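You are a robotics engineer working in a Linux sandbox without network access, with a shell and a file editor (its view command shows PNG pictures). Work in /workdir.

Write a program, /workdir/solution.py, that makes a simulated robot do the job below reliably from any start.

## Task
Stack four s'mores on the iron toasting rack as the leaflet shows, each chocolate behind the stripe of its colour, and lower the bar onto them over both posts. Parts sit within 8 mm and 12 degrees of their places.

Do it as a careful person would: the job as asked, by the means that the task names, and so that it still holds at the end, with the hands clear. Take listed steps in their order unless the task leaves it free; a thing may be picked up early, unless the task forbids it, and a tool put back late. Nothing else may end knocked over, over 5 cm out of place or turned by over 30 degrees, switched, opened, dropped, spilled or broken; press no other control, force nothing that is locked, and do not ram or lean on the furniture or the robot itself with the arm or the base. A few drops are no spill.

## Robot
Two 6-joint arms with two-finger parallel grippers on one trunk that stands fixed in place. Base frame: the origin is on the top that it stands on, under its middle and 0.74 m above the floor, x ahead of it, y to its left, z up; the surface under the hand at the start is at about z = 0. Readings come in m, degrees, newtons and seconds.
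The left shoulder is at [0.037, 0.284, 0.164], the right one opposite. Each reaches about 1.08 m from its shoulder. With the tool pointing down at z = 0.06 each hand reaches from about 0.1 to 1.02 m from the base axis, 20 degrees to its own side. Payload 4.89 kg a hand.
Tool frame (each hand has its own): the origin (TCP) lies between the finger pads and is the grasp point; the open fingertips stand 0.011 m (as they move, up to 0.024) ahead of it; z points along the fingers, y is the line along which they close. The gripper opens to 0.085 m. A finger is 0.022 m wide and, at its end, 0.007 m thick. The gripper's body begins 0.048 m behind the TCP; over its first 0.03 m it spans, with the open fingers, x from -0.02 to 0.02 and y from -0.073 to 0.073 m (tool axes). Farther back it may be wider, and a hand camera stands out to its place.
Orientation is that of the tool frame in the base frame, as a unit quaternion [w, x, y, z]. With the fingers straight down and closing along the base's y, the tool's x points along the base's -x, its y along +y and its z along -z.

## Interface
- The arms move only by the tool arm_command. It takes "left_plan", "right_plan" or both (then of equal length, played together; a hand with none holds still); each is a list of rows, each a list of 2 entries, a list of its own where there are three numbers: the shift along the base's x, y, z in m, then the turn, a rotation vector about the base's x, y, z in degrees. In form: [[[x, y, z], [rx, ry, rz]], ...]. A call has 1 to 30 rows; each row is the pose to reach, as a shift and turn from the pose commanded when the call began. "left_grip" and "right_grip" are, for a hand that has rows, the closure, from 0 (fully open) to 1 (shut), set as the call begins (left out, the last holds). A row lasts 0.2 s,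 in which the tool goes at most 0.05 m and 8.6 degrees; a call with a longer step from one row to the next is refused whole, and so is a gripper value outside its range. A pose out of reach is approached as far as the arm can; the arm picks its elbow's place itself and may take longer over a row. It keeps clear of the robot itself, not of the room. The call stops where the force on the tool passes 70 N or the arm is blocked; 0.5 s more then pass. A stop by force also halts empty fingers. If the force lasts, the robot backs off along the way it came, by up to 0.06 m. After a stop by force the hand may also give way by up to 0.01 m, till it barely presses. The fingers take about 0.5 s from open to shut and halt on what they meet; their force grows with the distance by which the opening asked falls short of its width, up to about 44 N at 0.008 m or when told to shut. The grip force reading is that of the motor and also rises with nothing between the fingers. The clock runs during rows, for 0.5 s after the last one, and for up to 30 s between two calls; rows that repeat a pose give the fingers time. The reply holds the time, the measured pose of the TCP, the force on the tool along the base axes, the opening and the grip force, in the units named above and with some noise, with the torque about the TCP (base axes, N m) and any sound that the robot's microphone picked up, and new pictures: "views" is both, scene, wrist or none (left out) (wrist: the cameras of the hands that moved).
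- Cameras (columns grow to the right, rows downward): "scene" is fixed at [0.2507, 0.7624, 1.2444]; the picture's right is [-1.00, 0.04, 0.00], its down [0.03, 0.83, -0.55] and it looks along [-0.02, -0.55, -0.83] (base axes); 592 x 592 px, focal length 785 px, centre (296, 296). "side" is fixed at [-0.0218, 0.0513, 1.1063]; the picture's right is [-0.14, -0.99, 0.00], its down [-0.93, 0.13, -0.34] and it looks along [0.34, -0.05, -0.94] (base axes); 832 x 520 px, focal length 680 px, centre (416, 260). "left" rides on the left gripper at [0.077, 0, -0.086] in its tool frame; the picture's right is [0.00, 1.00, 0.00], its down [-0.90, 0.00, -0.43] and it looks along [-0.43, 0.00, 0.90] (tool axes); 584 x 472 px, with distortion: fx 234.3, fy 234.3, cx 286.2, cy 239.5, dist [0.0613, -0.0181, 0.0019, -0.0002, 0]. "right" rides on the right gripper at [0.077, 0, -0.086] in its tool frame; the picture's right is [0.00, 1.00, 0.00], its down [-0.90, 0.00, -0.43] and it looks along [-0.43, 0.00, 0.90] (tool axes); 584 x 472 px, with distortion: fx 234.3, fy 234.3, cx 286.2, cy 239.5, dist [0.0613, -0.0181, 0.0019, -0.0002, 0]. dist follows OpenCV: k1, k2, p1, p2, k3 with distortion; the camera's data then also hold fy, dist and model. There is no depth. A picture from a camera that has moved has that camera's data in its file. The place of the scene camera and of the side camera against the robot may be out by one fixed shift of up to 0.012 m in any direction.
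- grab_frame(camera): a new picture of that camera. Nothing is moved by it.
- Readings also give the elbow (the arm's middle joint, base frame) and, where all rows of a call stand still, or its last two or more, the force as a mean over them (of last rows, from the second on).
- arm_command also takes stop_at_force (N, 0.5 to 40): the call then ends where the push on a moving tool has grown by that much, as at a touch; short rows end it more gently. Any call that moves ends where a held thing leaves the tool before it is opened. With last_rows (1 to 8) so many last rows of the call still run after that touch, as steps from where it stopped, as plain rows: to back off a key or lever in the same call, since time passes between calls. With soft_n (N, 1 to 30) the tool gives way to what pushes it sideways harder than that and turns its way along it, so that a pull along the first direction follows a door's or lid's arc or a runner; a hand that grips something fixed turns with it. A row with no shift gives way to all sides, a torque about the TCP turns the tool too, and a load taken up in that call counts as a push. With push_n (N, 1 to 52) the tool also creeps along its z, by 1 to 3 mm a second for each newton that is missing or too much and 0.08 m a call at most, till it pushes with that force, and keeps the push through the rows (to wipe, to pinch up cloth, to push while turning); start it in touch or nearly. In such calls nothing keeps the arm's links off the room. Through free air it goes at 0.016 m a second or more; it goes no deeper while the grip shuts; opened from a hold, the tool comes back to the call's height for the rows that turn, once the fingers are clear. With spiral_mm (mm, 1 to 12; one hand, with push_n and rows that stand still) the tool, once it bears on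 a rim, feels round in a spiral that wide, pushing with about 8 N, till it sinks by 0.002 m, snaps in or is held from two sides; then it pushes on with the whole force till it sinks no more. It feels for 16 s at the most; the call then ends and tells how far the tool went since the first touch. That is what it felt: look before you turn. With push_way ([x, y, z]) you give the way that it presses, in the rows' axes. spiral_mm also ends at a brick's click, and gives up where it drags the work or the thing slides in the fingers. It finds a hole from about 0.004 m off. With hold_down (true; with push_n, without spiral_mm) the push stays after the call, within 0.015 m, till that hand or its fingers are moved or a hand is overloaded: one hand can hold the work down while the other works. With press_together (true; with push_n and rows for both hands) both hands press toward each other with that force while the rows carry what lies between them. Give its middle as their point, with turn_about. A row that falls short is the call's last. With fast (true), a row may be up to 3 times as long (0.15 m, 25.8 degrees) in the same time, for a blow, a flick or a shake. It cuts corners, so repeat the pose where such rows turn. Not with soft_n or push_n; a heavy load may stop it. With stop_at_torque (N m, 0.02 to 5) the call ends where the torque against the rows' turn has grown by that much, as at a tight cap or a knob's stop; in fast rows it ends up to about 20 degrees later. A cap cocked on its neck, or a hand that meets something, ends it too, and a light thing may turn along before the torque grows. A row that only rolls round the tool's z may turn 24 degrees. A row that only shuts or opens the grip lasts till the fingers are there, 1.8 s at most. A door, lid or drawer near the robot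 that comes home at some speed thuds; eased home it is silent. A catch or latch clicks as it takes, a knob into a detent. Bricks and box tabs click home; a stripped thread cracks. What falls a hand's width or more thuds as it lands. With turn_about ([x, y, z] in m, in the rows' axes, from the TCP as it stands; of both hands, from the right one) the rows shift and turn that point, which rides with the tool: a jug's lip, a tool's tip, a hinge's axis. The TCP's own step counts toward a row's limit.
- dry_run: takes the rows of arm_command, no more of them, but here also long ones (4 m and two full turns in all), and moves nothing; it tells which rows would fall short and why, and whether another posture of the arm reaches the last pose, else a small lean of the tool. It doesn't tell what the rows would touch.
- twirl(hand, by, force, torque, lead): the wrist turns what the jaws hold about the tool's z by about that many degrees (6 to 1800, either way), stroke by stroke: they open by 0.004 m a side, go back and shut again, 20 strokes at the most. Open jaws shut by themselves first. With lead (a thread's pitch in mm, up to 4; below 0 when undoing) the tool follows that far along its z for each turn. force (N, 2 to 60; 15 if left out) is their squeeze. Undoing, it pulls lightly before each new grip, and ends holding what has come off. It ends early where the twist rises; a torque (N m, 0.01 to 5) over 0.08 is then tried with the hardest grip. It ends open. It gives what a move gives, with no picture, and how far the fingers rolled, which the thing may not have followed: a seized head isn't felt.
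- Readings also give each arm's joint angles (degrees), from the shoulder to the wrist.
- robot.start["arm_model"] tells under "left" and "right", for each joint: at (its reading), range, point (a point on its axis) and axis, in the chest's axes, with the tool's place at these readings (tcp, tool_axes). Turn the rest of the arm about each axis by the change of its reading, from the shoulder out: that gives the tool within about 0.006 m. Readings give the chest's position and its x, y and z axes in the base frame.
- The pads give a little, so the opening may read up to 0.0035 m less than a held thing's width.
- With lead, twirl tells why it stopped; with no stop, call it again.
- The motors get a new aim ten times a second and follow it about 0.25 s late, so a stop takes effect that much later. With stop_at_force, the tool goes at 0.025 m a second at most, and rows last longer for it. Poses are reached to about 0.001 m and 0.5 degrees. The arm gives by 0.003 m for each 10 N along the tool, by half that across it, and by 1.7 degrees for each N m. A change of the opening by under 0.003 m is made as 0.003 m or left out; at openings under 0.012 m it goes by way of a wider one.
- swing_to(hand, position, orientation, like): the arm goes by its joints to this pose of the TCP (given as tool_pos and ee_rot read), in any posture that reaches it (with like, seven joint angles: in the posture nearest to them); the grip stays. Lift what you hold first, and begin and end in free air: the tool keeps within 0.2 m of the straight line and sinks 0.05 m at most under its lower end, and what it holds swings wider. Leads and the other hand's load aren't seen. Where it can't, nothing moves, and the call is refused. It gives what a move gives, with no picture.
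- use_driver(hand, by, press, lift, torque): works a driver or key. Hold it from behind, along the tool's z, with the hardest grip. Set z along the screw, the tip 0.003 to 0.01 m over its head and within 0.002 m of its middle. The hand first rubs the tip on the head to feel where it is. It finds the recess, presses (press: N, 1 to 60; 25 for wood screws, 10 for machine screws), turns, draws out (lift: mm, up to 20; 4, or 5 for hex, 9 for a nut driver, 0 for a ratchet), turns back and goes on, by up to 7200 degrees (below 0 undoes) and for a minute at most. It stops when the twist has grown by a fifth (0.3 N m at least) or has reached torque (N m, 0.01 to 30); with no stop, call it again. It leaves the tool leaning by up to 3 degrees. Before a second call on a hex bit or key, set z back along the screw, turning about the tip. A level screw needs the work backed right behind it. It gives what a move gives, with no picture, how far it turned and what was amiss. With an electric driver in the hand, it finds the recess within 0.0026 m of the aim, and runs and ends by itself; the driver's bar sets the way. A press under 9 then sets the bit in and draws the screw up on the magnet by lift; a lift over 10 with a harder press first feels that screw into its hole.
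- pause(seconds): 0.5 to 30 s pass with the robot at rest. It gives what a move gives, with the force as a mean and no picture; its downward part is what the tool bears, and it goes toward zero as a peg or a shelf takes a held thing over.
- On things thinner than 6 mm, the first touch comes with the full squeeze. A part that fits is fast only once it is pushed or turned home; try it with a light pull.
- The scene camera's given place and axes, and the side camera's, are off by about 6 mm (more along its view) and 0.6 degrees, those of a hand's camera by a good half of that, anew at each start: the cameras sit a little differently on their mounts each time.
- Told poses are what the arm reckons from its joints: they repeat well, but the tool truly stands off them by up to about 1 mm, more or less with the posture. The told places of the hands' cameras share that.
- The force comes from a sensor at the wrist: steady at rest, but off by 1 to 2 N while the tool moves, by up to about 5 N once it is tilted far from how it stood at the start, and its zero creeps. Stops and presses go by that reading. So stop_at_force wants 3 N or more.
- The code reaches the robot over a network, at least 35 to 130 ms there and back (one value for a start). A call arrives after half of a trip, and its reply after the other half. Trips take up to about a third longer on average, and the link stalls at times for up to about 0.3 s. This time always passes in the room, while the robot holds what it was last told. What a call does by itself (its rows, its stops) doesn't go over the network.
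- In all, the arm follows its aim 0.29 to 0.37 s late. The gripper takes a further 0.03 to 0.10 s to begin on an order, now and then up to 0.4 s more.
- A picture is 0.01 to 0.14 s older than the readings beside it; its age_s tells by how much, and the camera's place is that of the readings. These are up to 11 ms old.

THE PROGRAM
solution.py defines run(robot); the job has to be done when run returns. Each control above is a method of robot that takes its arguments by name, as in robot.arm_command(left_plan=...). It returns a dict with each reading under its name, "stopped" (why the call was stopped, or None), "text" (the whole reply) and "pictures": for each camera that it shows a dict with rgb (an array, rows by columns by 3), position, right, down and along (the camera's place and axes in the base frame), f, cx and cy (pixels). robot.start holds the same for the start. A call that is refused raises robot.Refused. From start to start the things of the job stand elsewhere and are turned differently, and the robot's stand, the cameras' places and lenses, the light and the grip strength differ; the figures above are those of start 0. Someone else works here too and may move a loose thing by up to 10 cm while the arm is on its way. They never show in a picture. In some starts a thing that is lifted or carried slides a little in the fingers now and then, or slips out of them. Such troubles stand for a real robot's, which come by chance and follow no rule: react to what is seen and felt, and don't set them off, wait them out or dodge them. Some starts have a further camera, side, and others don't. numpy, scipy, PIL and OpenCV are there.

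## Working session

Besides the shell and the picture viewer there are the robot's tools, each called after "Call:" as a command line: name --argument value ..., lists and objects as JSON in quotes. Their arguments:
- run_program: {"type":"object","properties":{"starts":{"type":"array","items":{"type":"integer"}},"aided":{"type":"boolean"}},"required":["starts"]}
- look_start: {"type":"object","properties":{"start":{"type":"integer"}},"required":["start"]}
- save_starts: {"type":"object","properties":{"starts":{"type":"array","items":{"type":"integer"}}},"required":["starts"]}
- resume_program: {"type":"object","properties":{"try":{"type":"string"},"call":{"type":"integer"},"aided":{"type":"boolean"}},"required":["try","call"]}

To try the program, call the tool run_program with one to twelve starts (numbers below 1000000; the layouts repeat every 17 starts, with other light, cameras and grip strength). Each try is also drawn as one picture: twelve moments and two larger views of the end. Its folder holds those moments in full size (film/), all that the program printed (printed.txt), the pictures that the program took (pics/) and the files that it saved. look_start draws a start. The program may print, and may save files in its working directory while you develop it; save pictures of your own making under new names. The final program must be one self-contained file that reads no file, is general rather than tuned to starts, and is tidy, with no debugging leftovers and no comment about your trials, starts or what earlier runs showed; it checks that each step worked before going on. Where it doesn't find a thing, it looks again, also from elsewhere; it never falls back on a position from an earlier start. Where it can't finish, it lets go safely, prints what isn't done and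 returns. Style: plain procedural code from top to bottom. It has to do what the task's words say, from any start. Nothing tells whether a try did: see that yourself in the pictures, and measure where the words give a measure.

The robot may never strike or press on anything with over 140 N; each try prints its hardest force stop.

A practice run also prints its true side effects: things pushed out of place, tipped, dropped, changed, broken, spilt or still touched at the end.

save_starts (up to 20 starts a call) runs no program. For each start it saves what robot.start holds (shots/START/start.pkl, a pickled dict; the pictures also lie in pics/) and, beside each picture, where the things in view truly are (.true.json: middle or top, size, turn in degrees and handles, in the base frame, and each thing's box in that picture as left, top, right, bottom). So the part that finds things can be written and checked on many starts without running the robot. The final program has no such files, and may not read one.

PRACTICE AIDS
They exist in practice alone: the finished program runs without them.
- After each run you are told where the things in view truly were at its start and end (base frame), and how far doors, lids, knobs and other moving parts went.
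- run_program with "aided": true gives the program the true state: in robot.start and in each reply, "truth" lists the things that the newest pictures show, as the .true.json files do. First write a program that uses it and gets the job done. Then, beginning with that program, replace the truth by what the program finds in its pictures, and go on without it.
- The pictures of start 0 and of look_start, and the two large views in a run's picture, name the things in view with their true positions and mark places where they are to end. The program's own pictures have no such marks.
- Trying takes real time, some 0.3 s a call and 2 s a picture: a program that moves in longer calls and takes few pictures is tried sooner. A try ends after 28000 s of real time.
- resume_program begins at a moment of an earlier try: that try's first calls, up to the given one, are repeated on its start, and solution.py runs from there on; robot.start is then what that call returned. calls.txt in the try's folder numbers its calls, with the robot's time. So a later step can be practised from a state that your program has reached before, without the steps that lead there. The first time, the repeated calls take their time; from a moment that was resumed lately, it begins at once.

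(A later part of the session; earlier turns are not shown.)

```bash
cd /workdir && cat build.sh && wc -l src/*.py && cat src/00_head.py src/05_shapes.py src/10_core.py
```

```text
#!/bin/sh
cd /workdir
if [ "$1" = final ]; then cat src/[0-8]*.py > solution.py; else cat src/*.py > solution.py; fi
python3 -m py_compile solution.py && wc -l solution.py
   17 src/00_head.py
   50 src/05_shapes.py
  191 src/10_core.py
  220 src/20_search.py
  228 src/30_arms.py
  163 src/40_survey.py
  325 src/50_stack.py
  135 src/60_bar.py
   60 src/70_run.py
   95 src/90_debug.py
 1484 total
"""Stacks four s'mores on the toasting rack and lowers the bar onto them.

The hand cameras survey the table, and the outlines of the things are fitted to the edges in the pictures. Each
part is looked at before it is gripped, in the hand above its place, and once it has been set down. Whenever a
check fails, the hand lets go safely and the table is surveyed anew.
"""
from itertools import product

import cv2
import numpy as np
from scipy.optimize import least_squares, linear_sum_assignment
from scipy.spatial.transform import Rotation


class Trouble(Exception):
    """A step did not go as it should."""

# ---------------------------------------------------------------- the things (sizes in m)

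def box(centre, size):
    return np.array(list(product((-0.5, 0.5), repeat=3))) * size + centre


def disc(centre, radius, count=12):
    angles = np.arange(count) * 2 * np.pi / count
    return np.column_stack([np.cos(angles), np.sin(angles), 0 * angles]) * radius + centre


def lattice(centre, size, spacing=0.007):
    return np.array(list(product(*(np.linspace(-s / 2, s / 2, int(np.ceil(s / spacing)) + 1) for s in size)))) + centre


def barrel(x, profile, count=24):
    return np.vstack([disc((x, 0, z), radius, count) for radius, z in profile])


PLATE_TOP, BOARD_TOP, RAIL_TOP, POST_TOP = 0.006, 0.008, 0.015, 0.075
BAYS = (-0.12, -0.04, 0.04, 0.12)
POSTS = (-0.178, 0.178)
STRIPE_Y = -0.043
WIDTH = {"cracker": 0.056, "chocolate": 0.04, "marshmallow": 0.032, "bar": 0.018}
HEIGHT = {"cracker": 0.0065, "chocolate": 0.007, "marshmallow": 0.03}
LAYERS = ("cracker", "chocolate", "marshmallow", "cracker")
HANDLE_TOP, EYE_TOP = 0.024, 0.01
STACK_TOP = PLATE_TOP + sum(HEIGHT[kind] for kind in LAYERS)
DOTS = list(product((-0.014, 0, 0.014), repeat=2))

# A shape is a list of convex bodies: corners, contrast of the inside, spacing of the points on the outline.
# The rack and the bar have their origin on their underside, the food in its middle.
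LIGHT, DARK, ANY = (1 / 3,) * 3, (-1 / 3,) * 3, (0, 0, 0)
SHAPES = {
    "rack": [(box((0, -0.005, PLATE_TOP / 2), (0.39, 0.094, PLATE_TOP)), ANY, 0.008)]
    + [(box((x, STRIPE_Y, PLATE_TOP), (0.04, 0.01, 0)), LIGHT, 0.0025) for x in BAYS],
    "cracker": [(box((0, 0, 0), (0.0556, 0.0556, 0.006)), ANY, 0.004)]
    + [(disc((x, y, 0.00325), 0.0012, 8), DARK, 0.001) for x, y in DOTS],
    "chocolate": [(np.vstack([box((0, 0, -0.0015), (0.04, 0.04, 0.004)), box((0, 0, 0.0035), (0.037, 0.037, 0))]),
                   ANY, 0.002)]
    + [(box((0, 0, 0.003), size), DARK, 0.003) for size in ((0.036, 0.003, 0), (0.003, 0.036, 0))],
    "marshmallow": [(barrel(0, [(0.0132, -0.0154), (0.0156, -0.0112), (0.0161, 0), (0.0156, 0.0112),
                                (0.0132, 0.0154)]), ANY, 0.002)],
    "bar": [(box((0, 0, 0.014), (0.077, 0.018, 0.02)), ANY, 0.003)]
    + [(box((x, 0, 0.002), (0.13, 0.0166, 0.004)), ANY, 0.003) for x in (-0.105, 0.105)]
    + [(barrel(x, [(0.0116, 0), (0.0116, EYE_TOP)]), ANY, 0.003) for x in POSTS]
    + [(disc((x, 0, EYE_TOP), 0.0048), ANY, 0.002) for x in POSTS],
    "eyes": [(disc((x, 0, EYE_TOP), 0.0048, 24), ANY, 0.0012) for x in POSTS],
    "leaflet": [(np.array([(0, -0.21, 0), (0, 0.21, 0), (0.137, -0.21, 0.265), (0.137, 0.21, 0.265)]), LIGHT, 0.008)],
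}
# ---------------------------------------------------------------- poses

def frame(position=(0, 0, 0), rotation=np.eye(3)):
    pose = np.eye(4)
    pose[:3, :3], pose[:3, 3] = rotation, position
    return pose


def turn(x=0.0, y=0.0, z=0.0):
    """Rotation matrix of a rotation vector in degrees."""
    return cv2.Rodrigues(np.radians([x, y, z]).astype(float))[0]


def turn_of(rotation):
    return Rotation.from_matrix(rotation).as_rotvec(degrees=True)


def yaw_of(pose):
    return np.degrees(np.arctan2(pose[1, 0], pose[0, 0]))


def tilt_of(pose):
    """Angle between a thing's own axis and the vertical, 0 to 90 degrees."""
    return np.degrees(np.arccos(min(1.0, abs(pose[2, 2]))))


def wrap(angle, period=360.0):
    return (angle + period / 2) % period - period / 2


def apply(pose, points):
    return np.asarray(points) @ pose[:3, :3].T + pose[:3, 3]


def shifted(pose, shift):
    return frame(pose[:3, 3] + shift, pose[:3, :3])


def gap(a, b):
    """Level distance between two poses."""
    return np.linalg.norm(a[:2, 3] - b[:2, 3])


def pointing_down(yaw, lean=0.0):
    """Tool axes, leaning about the line along which the fingers close."""
    return turn(z=yaw) @ turn(y=180 + lean)


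def raised(pose, height):
    return shifted(pose, (0, 0, height))


def inverse(pose):
    return np.linalg.inv(pose)


def tip_depth(opening):
    """How far the fingertips stand ahead of the TCP."""
    return np.interp(opening, [0.017, 0.034, 0.047, 0.0595, 0.0724, 0.0853],
                     [0.0242, 0.0231, 0.0215, 0.0191, 0.0155, 0.011])


# ---------------------------------------------------------------- pictures

def project(view, points):
    """Pixels of base-frame points; far outside the picture where they can't be seen."""
    local = (np.asarray(points) - view["pose"][:3, 3]) @ view["pose"][:3, :3]
    depth = np.maximum(local[..., 2], 1e-3)
    x, y = local[..., 0] / depth, local[..., 1] / depth
    k1, k2, p1, p2, k3 = view["dist"]
    r2 = np.minimum(x * x + y * y, 3.0)
    grow = 1 + r2 * (k1 + r2 * (k2 + r2 * k3))
    u = x * grow + 2 * p1 * x * y / (1 + (r2 >= 3) * (x * x + y * y)) + p2 * (r2 + 2 * np.minimum(x * x, 3))
    v = y * grow + 2 * p2 * x * y / (1 + (r2 >= 3) * (x * x + y * y)) + p1 * (r2 + 2 * np.minimum(y * y, 3))
    return np.clip(np.stack([u, v], -1) * view["focal"] + view["centre"], -5000, 5000)


def sample(image, pixels):
    pixels = np.asarray(pixels, np.float32)
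    return cv2.remap(image, pixels[..., 0], pixels[..., 1], cv2.INTER_LINEAR)


def blot(view, mask, points, margin=3):
    """Clears the outline of a convex body from a mask."""
    hull = cv2.convexHull(np.round(project(view, points)).astype(np.int32))
    cv2.fillConvexPoly(mask, hull, 0)
    if margin:
        cv2.polylines(mask, [hull], True, 0, 2 * margin)


def make_view(hand, picture, tool, opening, mount):
    """A hand camera's picture with its pose and a mask of what the gripper leaves free."""
    told = frame(picture["position"], np.column_stack([picture[k] for k in ("right", "down", "along")]))
    rgb = cv2.GaussianBlur(picture["rgb"].astype(np.float32), (0, 0), 0.7)
    view = {"hand": hand, "rgb": rgb, "told": told, "pose": told @ mount, "tool": tool, "dist": picture["dist"],
            "focal": np.array([picture["f"], picture["fy"]]), "centre": np.array([picture["cx"], picture["cy"]])}
    free = np.zeros(rgb.shape[:2], np.float32)
    free[2:-2, 2:-2] = 1
    half, tip = opening / 2, tip_depth(opening)
    for side in (-1, 1):
        pad = [(x, side * y, z) for x in (-0.011, 0.011) for y in (half, half + 0.008) for z in (tip, tip - 0.04)]
        links = [(x, side * y, z) for x in (-0.016, 0.016)
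                 for y, z in ((half + 0.002, tip - 0.04), (half + 0.024, tip - 0.037), (0.07, -0.066),
                              (0.06, -0.08), (min(half, 0.012), -0.075))]
        blot(view, free, apply(tool, pad), 2)
        blot(view, free, apply(tool, links), 4)
    blot(view, free, apply(tool, box((0, 0, -0.068), (0.04, 0.07, 0.03))), 4)
    view["free"] = free
    return view


def outline(view, pose, body, spacing):
    """Points on the silhouette of a convex body (in its own frame) and their outward normals in the picture."""
    pixels = project(view, apply(pose, body)).astype(np.float32)
    corners = cv2.convexHull(pixels, returnPoints=False)[:, 0]
    ahead = np.roll(corners, -1)
    run = np.concatenate([[0], np.cumsum(np.linalg.norm(body[ahead] - body[corners], axis=1))])
    count = max(8, int(run[-1] / spacing))
    along = (np.arange(count) + 0.5) * run[-1] / count
    side = np.minimum(np.searchsorted(run, along, "right") - 1, len(corners) - 1)
    share = ((along - run[side]) / (run[side + 1] - run[side] + 1e-9))[:, None]
    start, edge = body[corners[side]], body[ahead[side]] - body[corners[side]]
    points = start + share * edge
    tangent = project(view, apply(pose, points + 0.02 * edge)) - project(view, apply(pose, points))
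    normals = tangent[:, ::-1] * (1, -1)
    return points, normals / (np.linalg.norm(normals, axis=1, keepdims=True) + 1e-9)


def find_edges(view, pose, shape, reach):
    """Looks up to reach pixels to either side of a shape's outlines for the edges in the picture."""
    pieces = [outline(view, pose, body, spacing) for body, _, spacing in shape]
    points, normals = (np.vstack(part) for part in zip(*pieces))
    piece = np.repeat(np.arange(len(shape)), [len(p) for p, _ in pieces])
    inside = np.array([contrast for _, contrast, _ in shape], float)[piece]
    steps = np.arange(-reach - 1.5, reach + 1.6, 0.5)
    pixels = project(view, apply(pose, points))
    line = pixels[:, None] + steps[:, None] * normals[:, None]
    profile, free = sample(view["rgb"], line), sample(view["free"], line) > 0.99
    fall = (profile[:, :-4] - profile[:, 4:]) / (profile.mean(1, keepdims=True) + 10)
    strength = np.where(inside.any(1)[:, None], (fall * inside[:, None]).sum(2), np.sqrt((fall ** 2).mean(2)))
    middle = strength[:, 1:-1]
    peaks = (middle >= strength[:, :-2]) & (middle > strength[:, 2:]) & free[:, 3:-3] & (middle > 0)
    merit = peaks * np.sqrt(np.abs(middle)) * np.exp(-0.5 * (steps[3:-3] / reach) ** 2)
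    rows, best = np.arange(len(points)), merit.argmax(1)
    before, peak, after = (strength[rows, best + k] for k in range(3))
    offset = steps[3:-3][best] + 0.25 * (before - after) / np.minimum(before - 2 * peak + after, -1e-6)
    seen = free[:, len(steps) // 2]
    weight = seen * peaks[rows, best] * np.clip((peak - 0.02) / 0.08, 0, 1)
    return {"points": points, "normals": normals, "piece": piece, "seen": seen, "weight": weight,
            "offset": offset * (weight > 0), "pixels": pixels}


def match(edges, chosen=True):
    """Share of the visible outline that lies on an edge."""
    hit = edges["weight"] * np.exp(-0.5 * (edges["offset"] / 1.3) ** 2)
    return (hit * chosen).sum() / max((edges["seen"] * chosen).sum(), 1)


def fit(scenes, sigma, reaches, start=0.0):
    """Least-squares parameters that lay shapes on their edges; scenes(d) lists (view, pose, shape)."""
    sigma = np.asarray(sigma, float)
    d = np.zeros(len(sigma)) + start
    for reach in reaches:
        found = [find_edges(view, pose, shape, reach) for view, pose, shape in scenes(d)]

        def across(trial):
            return np.concatenate([((project(view, apply(pose, e["points"])) - e["pixels"]) * e["normals"]).sum(1)
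                                   for (view, pose, _), e in zip(scenes(trial), found)])

        slope = np.column_stack([across(d + 0.01 * s) * 100 for s in np.diag(sigma)])
        offset, weight = (np.concatenate([e[k] for e in found]) for k in ("offset", "weight"))
        step = np.zeros(len(d))
        for scale in np.geomspace(reach, max(0.6, reach / 5), 5):
            trust = weight / (1 + ((offset - slope @ step) / scale) ** 2) ** 2
            step = np.linalg.solve(slope.T @ (slope * trust[:, None]) + np.eye(len(d)),
                                   slope.T @ (offset * trust) - d / sigma)
        d = d + step * sigma
    return d


def nudged(pose, d):
    """A pose shifted along the base axes and turned about its own middle."""
    return frame(pose[:3, 3] + d[:3], turn(*d[3:6]) @ pose[:3, :3])


def fit_pose(views, pose, shape, sigma, reaches=(6, 4, 2, 2)):
    """Refines a pose; sigma tells how far it may be off in x, y, z and in the turns about them."""
    moving = np.flatnonzero(sigma)
    spread = np.eye(6)[:, moving]
    d = fit(lambda d: [(view, nudged(pose, spread @ d), shape) for view in views], np.array(sigma)[moving], reaches)
    return nudged(pose, spread @ d)
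```

```bash
cd /workdir && cat src/20_search.py
```

```text
# ---------------------------------------------------------------- finding things

# Level of a thing's pattern, level of its origin, size of a cell, least score, most guesses in a picture.
SEARCH = {"rack": (PLATE_TOP, 0, 0.003, 0.9, 1), "bar": (0.004, 0, 0.003, 0.55, 1), "leaflet": (0, 0, 0.004, 1.1, 1),
          "cracker": (0.0215, 0.0183, 0.00125, 0.9, 10), "chocolate": (0.021, 0.0185, 0.00125, 0.9, 6),
          "marshmallow": (0.015, 0.015, 0.002, 0.45, 6)}


def from_above(view, z, step, span=0.42):
    """The picture laid out on the level z around the camera: colours, where they hold, and the grid."""
    ticks = np.arange(-span, span, step)
    x, y = view["pose"][:2, 3]
    grid = np.stack(np.meshgrid(ticks + x, ticks + y, [z], indexing="ij"), -1)[:, :, 0]
    pixels = project(view, grid)
    return sample(view["rgb"], pixels), sample(view["free"], pixels) > 0.99, grid


def edge_field(colours, valid):
    """Edges as a doubled angle, of length near one wherever the contrast is clear."""
    level = cv2.blur(colours, (5, 5)) + 10
    gx, gy = (cv2.Sobel(colours, -1, *order) / (8 * level) for order in ((0, 1), (1, 0)))
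    energy = (gx * gx + gy * gy).mean(2)
    field = np.dstack([(gx * gx - gy * gy).mean(2), (2 * gx * gy).mean(2)]) / (energy + 0.03 ** 2)[..., None]
    return field * cv2.erode(valid.astype(np.uint8), np.ones((5, 5)))[..., None]


def mark_field(colours, valid, size, sign, contrast):
    """Marks narrower than size cells that are darker (sign -1) or lighter (1) than what surrounds them."""
    grey = sign * np.log(colours.mean(2) + 10)
    marks = cv2.morphologyEx(grey, cv2.MORPH_TOPHAT, np.ones((size, size), np.uint8))
    return np.minimum(marks / contrast, 1) * cv2.erode(valid.astype(np.uint8), np.ones((size + 2, size + 2)))


def rectangle(length, width, middle=(0, 0), count=120):
    """Points on a rectangle's sides with the angle of each side's normal."""
    corners = np.array([(1, -1), (1, 1), (-1, 1), (-1, -1), (1, -1)]) * (length / 2, width / 2) + middle
    return np.array([(*point, side * np.pi / 2) for side in range(4) for point in np.linspace(
        corners[side], corners[side + 1], max(2, round(count * (width, length)[side % 2] / (2 * length + 2 * width))))])


def best_places(score, grid, apart, least, count):
    """Cells of the highest separate peaks of a score."""
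    size = 2 * round(apart / (grid[1, 0, 0] - grid[0, 0, 0])) + 1
    rows, columns = np.nonzero((score >= cv2.dilate(score, np.ones((size, size)))) & (score > least))
    order = np.argsort(-score[rows, columns])[:count]
    return list(zip(rows[order], columns[order]))


def vote(field, grid, sides, marks, yaws):
    """Best score and yaw in each cell for a flat pattern of sides and weighted marks."""
    step = grid[1, 0, 0] - grid[0, 0, 0]
    half = int(np.linalg.norm(np.vstack([sides, marks])[:, :2], axis=1).max() / step) + 4
    layers = [np.pad(field[..., k].astype(np.float32), half) for k in range(3)]
    best, best_yaw = np.full(field.shape[:2], -9, np.float32), np.zeros(field.shape[:2])
    for yaw in yaws:
        doubled, score = 2 * (sides[:, 2] + np.radians(yaw)), 0
        for layer, points, weights in zip(layers, (sides, sides, marks),
                                          (np.cos(doubled) / len(sides), np.sin(doubled) / len(sides), marks[:, 2])):
            kernel = np.zeros((2 * half + 1, 2 * half + 1), np.float32)
            cells = np.round(points[:, :2] @ turn(z=yaw)[:2, :2].T / step).astype(int) + half
            np.add.at(kernel, tuple(cells.T), weights)
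            score = score + cv2.matchTemplate(layer, cv2.GaussianBlur(kernel, (0, 0), 0.6), cv2.TM_CCORR)
        best_yaw[score > best] = yaw
        best = np.maximum(best, score)
    return best, best_yaw


def weighted(plus, minus):
    return np.array([(*p, 1 / len(plus)) for p in plus] + [(*p, -1 / len(minus)) for p in minus])


def round_score(view, field, grid):
    """How well the silhouette of a standing marshmallow fits each cell."""
    step = grid[1, 0, 0] - grid[0, 0, 0]
    slant = (grid[..., :2] - view["pose"][:2, 3]) / (view["pose"][2, 3] - grid[0, 0, 2])
    cells = np.dstack(np.indices(grid.shape[:2]))
    field = cv2.GaussianBlur(field, (0, 0), 0.8)
    votes = []
    for normal in disc((0, 0, 0), 1, 24)[:, :2]:
        sweep = np.clip(4 * (slant @ normal), -1, 1)[..., None] * slant
        found = sample(field, (cells + (0.016 * normal + 0.012 * sweep) / step)[..., ::-1])
        votes.append(found @ np.float32([normal[0] ** 2 - normal[1] ** 2, 2 * normal[0] * normal[1]]))
    return np.mean(votes, 0)


def pattern(kind, view, colours, valid):
    """How a flat thing looks from above: its marks in the picture, its sides, its weighted marks, its yaws."""
    if kind == "cracker":
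        between = list(product((-0.021, -0.007, 0.007, 0.021), repeat=2))
        return (mark_field(colours, valid, 5, -1, 0.08), rectangle(0.055, 0.055), weighted(DOTS, between),
                np.arange(0, 90, 6))
    if kind == "chocolate":
        groove = np.linspace(-0.016, 0.016, 12)
        marks = weighted([(t, 0) for t in groove] + [(0, t) for t in groove],
                         list(product((-0.013, -0.007, 0.007, 0.013), repeat=2)))
        return mark_field(colours, valid, 7, -1, 0.2), rectangle(0.039, 0.039), marks, np.arange(0, 90, 7.5)
    if kind == "rack":
        along = [x + t for x in BAYS for t in np.linspace(-0.014, 0.014, 5)]
        brackets = [(x + a, b) for x in BAYS for a, b in product((-0.03, 0.03), repeat=2)]
        marks = weighted(brackets + [(x, STRIPE_Y) for x in along], [(x, -STRIPE_Y - 0.008) for x in along])
        return (mark_field(colours, valid, 7, 1, 0.3), rectangle(0.39, 0.094, (0, -0.005), 300), marks,
                np.arange(0, 360, 2.5))
    if kind == "bar":
        eyes = [(x + 0.0115 * np.cos(a), 0.0115 * np.sin(a), a) for x in POSTS for a in np.arange(0, 6.28, 0.16)]
        marks = weighted([(x, 0) for x in POSTS], [(x, 0) for x in BAYS]) * (1, 1, 0.3)
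        return (mark_field(colours, valid, 5, -1, 0.5), np.vstack([rectangle(0.33, 0.0166, count=200), eyes]), marks,
                np.arange(0, 180, 1.5))
    foot = np.linspace(-0.21, 0.21, 100)
    beside = [(0.012, side * y) for side in (-1, 1) for y in np.linspace(0.225, 0.26, 20)]
    white = np.minimum(colours.min(2) / np.percentile(view["rgb"].min(2), 95), 1) * valid
    return (white, np.column_stack([0 * foot, foot, 0 * foot]),
            weighted([(0.012, y) for y in foot], [(-0.012, y) for y in foot] + beside), np.arange(-45, 45, 2))


def guesses(view, kind, lift):
    """Rough poses at which one picture may show a thing of this kind, lying that much higher than usual."""
    level, middle, step, least, count = SEARCH[kind]
    colours, valid, grid = from_above(view, level + lift, step, min(0.45, 1.4 * view["pose"][2, 3]))
    field = edge_field(colours, valid)
    if kind == "marshmallow":
        score, yaw = round_score(view, field, grid), np.zeros(valid.shape)
    else:
        marked, *rest = pattern(kind, view, colours, valid)
        score, yaw = vote(np.dstack([field, marked]), grid, *rest)
    return [(score[cell], frame((*grid[cell][:2], middle + lift), turn(z=yaw[cell])))
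            for cell in best_places(score, grid, 0.02, least, count)]


def showing(views, pose, kind, share=None):
    """The views in which the gripper and the picture's border leave enough of a thing free."""
    share = share or (0.55 if kind in HEIGHT else 0.3)
    points = apply(pose, np.vstack([body for body, _, _ in SHAPES[kind]]))
    return [view for view in views if sample(view["free"], project(view, points)[None]).mean() >= share]


def likeness(view, pose, kind):
    """How well a thing's outline, and its marks if it has any, lie on the edges in a picture, 0 to 1."""
    edges = find_edges(view, pose, SHAPES[kind], 2)
    if kind in ("cracker", "chocolate"):
        return np.sqrt(match(edges, edges["piece"] == 0) * match(edges, edges["piece"] > 0))
    return match(edges)


def stands_out(view, pose):
    """How far a marshmallow's outline is lighter inside than outside, 0 to 1."""
    points, _ = outline(view, pose, SHAPES["marshmallow"][0][0], 0.003)
    inside, outside = sample(view["rgb"], project(view, apply(pose, [0.8 * points, 1.2 * points]))).mean(2)
    return min(1.0, np.mean(inside > outside + 5) / 0.8)


def quality(views, pose, kind, loose=False):
    """A thing's likeness in the two views that show it best; a loose marshmallow has to stand out, too."""
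    scores = sorted(likeness(view, pose, kind) * (stands_out(view, pose) if loose and kind == "marshmallow" else 1)
                    for view in views)[-2:]
    return np.mean(scores) * (1 if len(scores) == 2 else 0.9) if scores else 0.0


def levelled(pose):
    return frame(pose[:3, 3], turn(z=yaw_of(pose)))


def slide_to_fit(views, pose, kind, reaches=(8, 5, 3, 2)):
    """Refines a pose along the table only."""
    round_one = kind == "marshmallow" and tilt_of(pose) < 1
    return fit_pose(views, pose, SHAPES[kind], (0.004, 0.004, 0, 0, 0, 0 if round_one else 4), reaches)


def settle(views, pose, kind):
    """Fits a piece of food in all directions; where it stands level or on a known top, it is held to that."""
    pose = fit_pose(views, pose, SHAPES[kind], (0.004, 0.004, 0.004, 8, 8, 8), (3, 2))
    if tilt_of(pose) < (11 if kind == "marshmallow" else 5):
        pose = fit_pose(views, levelled(pose), SHAPES[kind], (0.004, 0.004, 0.004, 0, 0, 4), (2,))
        off = min(np.array([0, BOARD_TOP, RAIL_TOP]) + HEIGHT[kind] / 2 - pose[2, 3], key=abs)
        if abs(off) < 0.002:
            pose = slide_to_fit(views, shifted(pose, (0, 0, off)), kind, (2,))
    return pose


def work_out(views, view, guess, kind):
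    """Makes a pose that fits all views of a guess from one view."""
    shape, eye = SHAPES[kind], view["pose"][:3, 3]
    if kind not in HEIGHT:
        sigma = (0.01, 0.01, 0.01, 3, 3, 3) if guess[2, 3] > 0 else (0.01, 0.01, 0, 0, 0, 3)
        return fit_pose(views, guess, shape, sigma, (12, 8, 5, 3, 2))
    ray = (guess[:3, 3] - eye) / (guess[2, 3] - eye[2])
    on_ray = [shifted(guess, ray * lift) for lift in np.arange(-0.015, 0.025, 0.0075)]
    pose = max(on_ray, key=lambda trial: sum(match(find_edges(other, trial, shape, 3)) for other in views))
    pose = fit_pose(views, pose, shape, (0.005, 0.005, 0.005, 0, 0, 8), (5, 3))
    if kind == "marshmallow":
        axes = [np.eye(3)] + [turn(z=yaw) @ turn(y=90) for yaw in (0, 45, 90, 135)]
        tried = [fit_pose(views, frame(pose[:3, 3], rotation), shape, (0.004, 0.004, 0.004, 20, 20, 20), (4, 3))
                 for rotation in axes]
        pose = max(tried, key=lambda trial: sum(likeness(other, trial, kind) for other in views))
    return settle(views, pose, kind)


def find(views, kind, count, taken=(), lift=0.0):
    """Up to count things of a kind, apart from each other and from the known ones, given as kind and pose."""
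    guessed = [(score, view, guess) for view in views for score, guess in guesses(view, kind, lift)]
    found, tried = [], []
    for _, view, guess in sorted(guessed, key=lambda entry: -entry[0]):
        others = showing(views, guess, kind)
        if len(found) == count or not others or any(gap(guess, other) < 0.008 for other in tried):
            continue
        tried.append(guess)
        pose = work_out(others, view, guess, kind)
        apart = all(gap(pose, other) > 0.024 or pose[2, 3] - other[2, 3] > (0.03 if name == kind else 0.005)
                    for name, other in [*taken, *((kind, other) for other in found)])
        if apart and pose[2, 3] > -0.001 and quality(others, pose, kind, loose=True) > 0.64:
            found.append(pose)
    return found


def brightness(views, pose, points):
    """Lightness of a patch in the view that has the least glare on it."""
    pixels = [(view, project(view, apply(pose, points))[None]) for view in views]
    return min((np.median(sample(view["rgb"], at)[..., 1]) for view, at in pixels
                if sample(view["free"], at).min() > 0.99), default=np.nan)
```

```bash
cd /workdir && cat src/30_arms.py
```

```text
# ---------------------------------------------------------------- room for the arms and hands

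SIDE = {"left": 1, "right": -1}
WIDE_OPEN = 0.085
ROWS = 28

# Points on the things, for keeping the hand clear of them.
SOLIDS = {
    "rack": np.vstack([lattice((x, 0, POST_TOP / 2), (0.007, 0.007, POST_TOP)) for x in POSTS]),
    "cracker": lattice((0, 0, 0), (0.056, 0.056, 0.0065)),
    "chocolate": lattice((0, 0, 0), (0.04, 0.04, 0.007)),
    "marshmallow": barrel(0, [(0.006, -0.015), (0.013, -0.015), (0.016, -0.009), (0.016, 0), (0.016, 0.009),
                              (0.013, 0.015), (0.006, 0.015)], 16),
    "bar": np.vstack([lattice((0, 0, HANDLE_TOP), (0.077, 0.018, 0)),
                      lattice((0, 0, EYE_TOP / 2), (0.38, 0.02, EYE_TOP), 0.01)]),
    "leaflet": lattice((0, 0, 0.15), (0, 0.42, 0.3), 0.012) @ turn(y=27).T,
    "trunk": lattice((0.05, 0, 0.07), (0.1, 0.1, 0.14), 0.02),
}


def arm_foot(hand):
    return np.array([0.06, 0.42 * SIDE[hand], 0.164])


def strain(hand, tool):
    """How near a pose is to the arm's limits, the trunk and the other arm: 0 if easy, infinite if out of bounds."""
    wrist = tool[:3, 3] - 0.242 * tool[:3, 2] - arm_foot(hand)
    pan = np.arctan2(wrist[1], wrist[0]) + SIDE[hand] * np.arcsin(0.134 / max(np.hypot(*wrist[:2]), 0.135))
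    ahead = np.array([np.cos(pan), np.sin(pan), 0])
    link = tool[2, 2] * -ahead + (0, 0, tool[:3, 2] @ ahead)
    link /= np.linalg.norm(link)
    forearm = wrist - 0.1 * link
    near, roll = forearm @ ahead, np.degrees(np.arctan2(tool[:3, 1] @ link, -tool[:3, 0] @ link))
    flange = tool[:3, 3] - 0.15 * tool[:3, 2]
    parked_shoulder = (0.115, -0.333 * SIDE[hand], 0.235)
    used = np.array([(0.17 - near) / 0.065, (np.hypot(near, forearm[2]) - 0.76) / 0.045, (abs(roll) - 140) / 27,
                     (abs(np.degrees(pan)) - 65) / 60, (0.26 - np.linalg.norm(flange - parked_shoulder)) / 0.075,
                     (0.15 - np.hypot(*flange[:2])) / 0.08])
    return np.inf if used.max() > 1 else 3 * (np.maximum(used, 0) ** 2).sum()


def hand_boxes(width, opening):
    """Lowest and highest corners of the boxes that hold one half of a hand that closes from opening to width."""
    tip = tip_depth(width)
    return np.array([[(-0.011, width / 2, tip - 0.033), (0.011, opening / 2 + 0.008, tip)],
                     [(-0.016, width / 2, tip - 0.05), (0.016, opening / 2 + 0.026, tip - 0.033)],
                     [(-0.02, width / 2, -0.048), (0.02, min(opening / 2 + 0.04, 0.073), tip - 0.05)],
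                     [(-0.02, 0, -0.08), (0.02, 0.073, -0.048)],
                     [(-0.057, 0, -0.125), (0.1, 0.028, -0.075)],
                     [(-0.048, 0, -0.3), (0.048, 0.048, -0.08)]])


def clearance(tool, boxes, points):
    """Least distance from the hand to the points, and from all but the pads to what lies flat on the table."""
    local = (points - tool[:3, 3]) @ tool[:3, :3]
    local[:, 1] = np.abs(local[:, 1])
    local = local[(np.abs(local[:, :2]) < np.abs(boxes[..., :2]).max((0, 1)) + 0.03).all(1)]
    outside = np.maximum(boxes[:, 0] - local[:, None], local[:, None] - boxes[:, 1]).max(2)
    corners = boxes[1:6] * tool[2, :3]
    corners[..., 1] = -np.abs(corners[..., 1])
    return min(outside.min(initial=0.03), tool[2, 3] + corners.min(1).sum(1).min() - RAIL_TOP)


def stacked(world):
    """Kind and pose of each part on the rack."""
    return [(part["kind"], world["rack"] @ part["seat"]) for stack in world["stacks"] for part in stack]


def lying(world, without=None):
    """Kind and pose of the loose parts and of the bar."""
    return [(thing["kind"], thing["pose"]) for thing in world["loose"] + [world["bar"]]
            if thing is not without and thing["pose"] is not None]


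def solid_points(bodies):
    return np.vstack([np.empty((0, 3))] + [apply(pose, SOLIDS[kind]) for kind, pose in bodies if pose is not None])


def obstacles(world, without=None):
    fixed = [("rack", world["rack"]), ("leaflet", world["leaflet"]), ("trunk", frame())]
    return solid_points(fixed + stacked(world) + lying(world, without))


def covered(pose, kind, points):
    """Whether something lies in the room of a part at this pose, or above it."""
    local = np.abs(apply(inverse(levelled(pose)), points[points[:, 2] > pose[2, 3]])[:, :2])
    reach = np.linalg.norm(local, axis=1) if kind == "marshmallow" else local.max(1)
    return bool((reach < WIDTH[kind] / 2 - 0.003).any())


# ---------------------------------------------------------------- moving

def tool_pose(world, hand):
    w, x, y, z = world["now"][hand + "_ee_rot"]
    return frame(world["now"][hand + "_tool_pos"], Rotation.from_quat([x, y, z, w]).as_matrix())


def rows_of(start, path):
    """The poses as shifts and turns from start; a turn goes on beyond 180 degrees where the path does."""
    rows, twist = [], np.zeros(3)
    for pose in path:
        short = turn_of(pose[:3, :3] @ start[:3, :3].T)
        long = short - 360 * short / (np.linalg.norm(short) + 1e-9)
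        twist = min((short, long), key=lambda way: np.linalg.norm(way - twist))
        rows.append([(pose[:3, 3] - start[:3, 3]).tolist(), twist.tolist()])
    return rows


def follow(world, paths, opening=None, **options):
    """Takes each hand along its poses; tells why the arms were stopped, if they were."""
    starts = {hand: tool_pose(world, hand) for hand in paths}
    count = max(len(path) for path in paths.values())
    paths = {hand: path + path[-1:] * (count - len(path)) for hand, path in paths.items()}
    for first in range(0, count, ROWS):
        orders = {hand + "_plan": rows_of(starts[hand], path[first:first + ROWS]) for hand, path in paths.items()}
        if opening is not None and first == 0:
            orders.update({hand + "_grip": 1 - opening / WIDE_OPEN for hand in paths})
        world["now"].update(world["robot"].arm_command(**orders, **options))
        if world["now"]["stopped"]:
            return world["now"]["stopped"]
        starts = {hand: path[:first + ROWS][-1] for hand, path in paths.items()}
    return None


def move(world, paths, opening=None):
    """Follows the paths through free air and checks that the hands got there."""
    stopped = follow(world, {hand: path + path[-1:] * 2 for hand, path in paths.items()}, opening)
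    if stopped:
        raise Trouble(f"the arm was {stopped}")
    for hand, path in paths.items():
        reached = tool_pose(world, hand)
        if (np.linalg.norm(reached[:3, 3] - path[-1][:3, 3]) > 0.006
                or np.linalg.norm(turn_of(reached[:3, :3] @ path[-1][:3, :3].T)) > 3):
            world["refused"].append((hand, path[-1]))
            raise Trouble(f"the {hand} arm fell short")


def look(world, hand):
    picture = world["robot"].grab_frame(camera=hand)["pictures"][hand]
    mount = world["mounts"].get(hand, frame())
    return make_view(hand, picture, tool_pose(world, hand), world["now"][hand + "_grip_width"], mount)


def straight(a, b, step=0.02):
    """Poses on the line from a to b."""
    shift, twist = b[:3, 3] - a[:3, 3], turn_of(b[:3, :3] @ a[:3, :3].T)
    count = int(np.ceil(max(np.linalg.norm(shift) / step, np.linalg.norm(twist) / 4, 1)))
    return [frame(a[:3, 3] + shift * t, turn(*(twist * t)) @ a[:3, :3]) for t in np.arange(1, count + 1) / count]


def sweep(hand, a, b, extra_turn):
    """Poses from a to b on a curve round the arm's foot, starting and ending gently."""
    def numbers(pose):
        x, y, z = pose[:3, 3] - arm_foot(hand)
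        swing = np.cross((0, 0, -1), pose[:3, 2])
        swing *= np.degrees(np.arccos(min(1, -pose[2, 2]))) / (np.linalg.norm(swing) + 1e-9)
        heading = yaw_of(turn(*-swing) @ pose[:3, :3] @ pointing_down(0).T)
        return np.array([np.hypot(x, y), np.arctan2(y, x), z, heading, *swing])

    def pose_of(radius, bearing, z, heading, *swing):
        return frame(arm_foot(hand) + (radius * np.cos(bearing), radius * np.sin(bearing), z),
                     turn(*swing) @ pointing_down(heading))

    start = numbers(a)
    change = numbers(b) - start
    change[3] = wrap(change[3]) - np.sign(wrap(change[3])) * extra_turn
    length = np.linalg.norm(change[:3] * (1, start[0] + max(change[0], 0), 1))
    count = int(np.ceil(max(length / 0.04, (abs(change[3]) + np.linalg.norm(change[4:])) / 6.3, 1))) + 3
    pace = np.minimum(np.minimum(np.arange(count), np.arange(count)[::-1]) + 1, 4)
    return [pose_of(*(start + change * share)) for share in np.cumsum(pace) / pace.sum()]


def route(world, hand, a, b, boxes, without=None):
    """A path from a up, over the things on the table, and down to b."""
    points = obstacles(world, without)
    for level, extra_turn in product((0.1, 0.125, 0.15, 0.2, 0.26, 0.33), (0, 360)):
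        up, over = (raised(pose, max(0, level - pose[2, 3])) for pose in (a, b))
        across = sweep(hand, up, over, extra_turn)
        if all(strain(hand, pose) < np.inf and clearance(pose, boxes, points) > 0.014 for pose in across[2:-2]):
            return straight(a, up) + across + straight(over, b)
    return None


def travel(world, goals, opening=None):
    """Takes empty hands to their goals."""
    paths = {hand: route(world, hand, tool_pose(world, hand), goal, hand_boxes(0.03, WIDE_OPEN))
             for hand, goal in goals.items()}
    if None in paths.values():
        raise Trouble("there is no clear way for the arm")
    move(world, paths, opening)


def look_from(world, goals, opening=WIDE_OPEN):
    travel(world, goals, opening)
    return [look(world, hand) for hand in goals]


def park(world, hand):
    goal = frame((0.36, 0.5 * SIDE[hand], 0.55), pointing_down(0))
    if np.linalg.norm(tool_pose(world, hand)[:3, 3] - goal[:3, 3]) > 0.02:
        travel(world, {hand: goal})


def take_turn(world, hand):
    """Gives one hand the table to itself."""
    park(world, "left" if hand == "right" else "right")
    world["hand"] = hand


def lower(world, hand, goal):
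    """Comes down to a pose slowly, stopping at a touch; gives the height that is left."""
    start = tool_pose(world, hand)
    over = raised(goal, max(start[2, 3] - goal[2, 3], 0))
    follow(world, {hand: straight(start, over, 0.004) + straight(over, goal, 0.0018) + [goal]}, stop_at_force=3.5)
    return tool_pose(world, hand)[2, 3] - goal[2, 3]


def lift(world, hand, height):
    tool = tool_pose(world, hand)
    move(world, {hand: straight(tool, raised(tool, height), 0.01)})


def set_fingers(world, hand, opening):
    """Asks for an opening and gives the one that the fingers reach."""
    follow(world, {hand: [tool_pose(world, hand)] * 2}, opening)
    return world["now"][hand + "_grip_width"]
```

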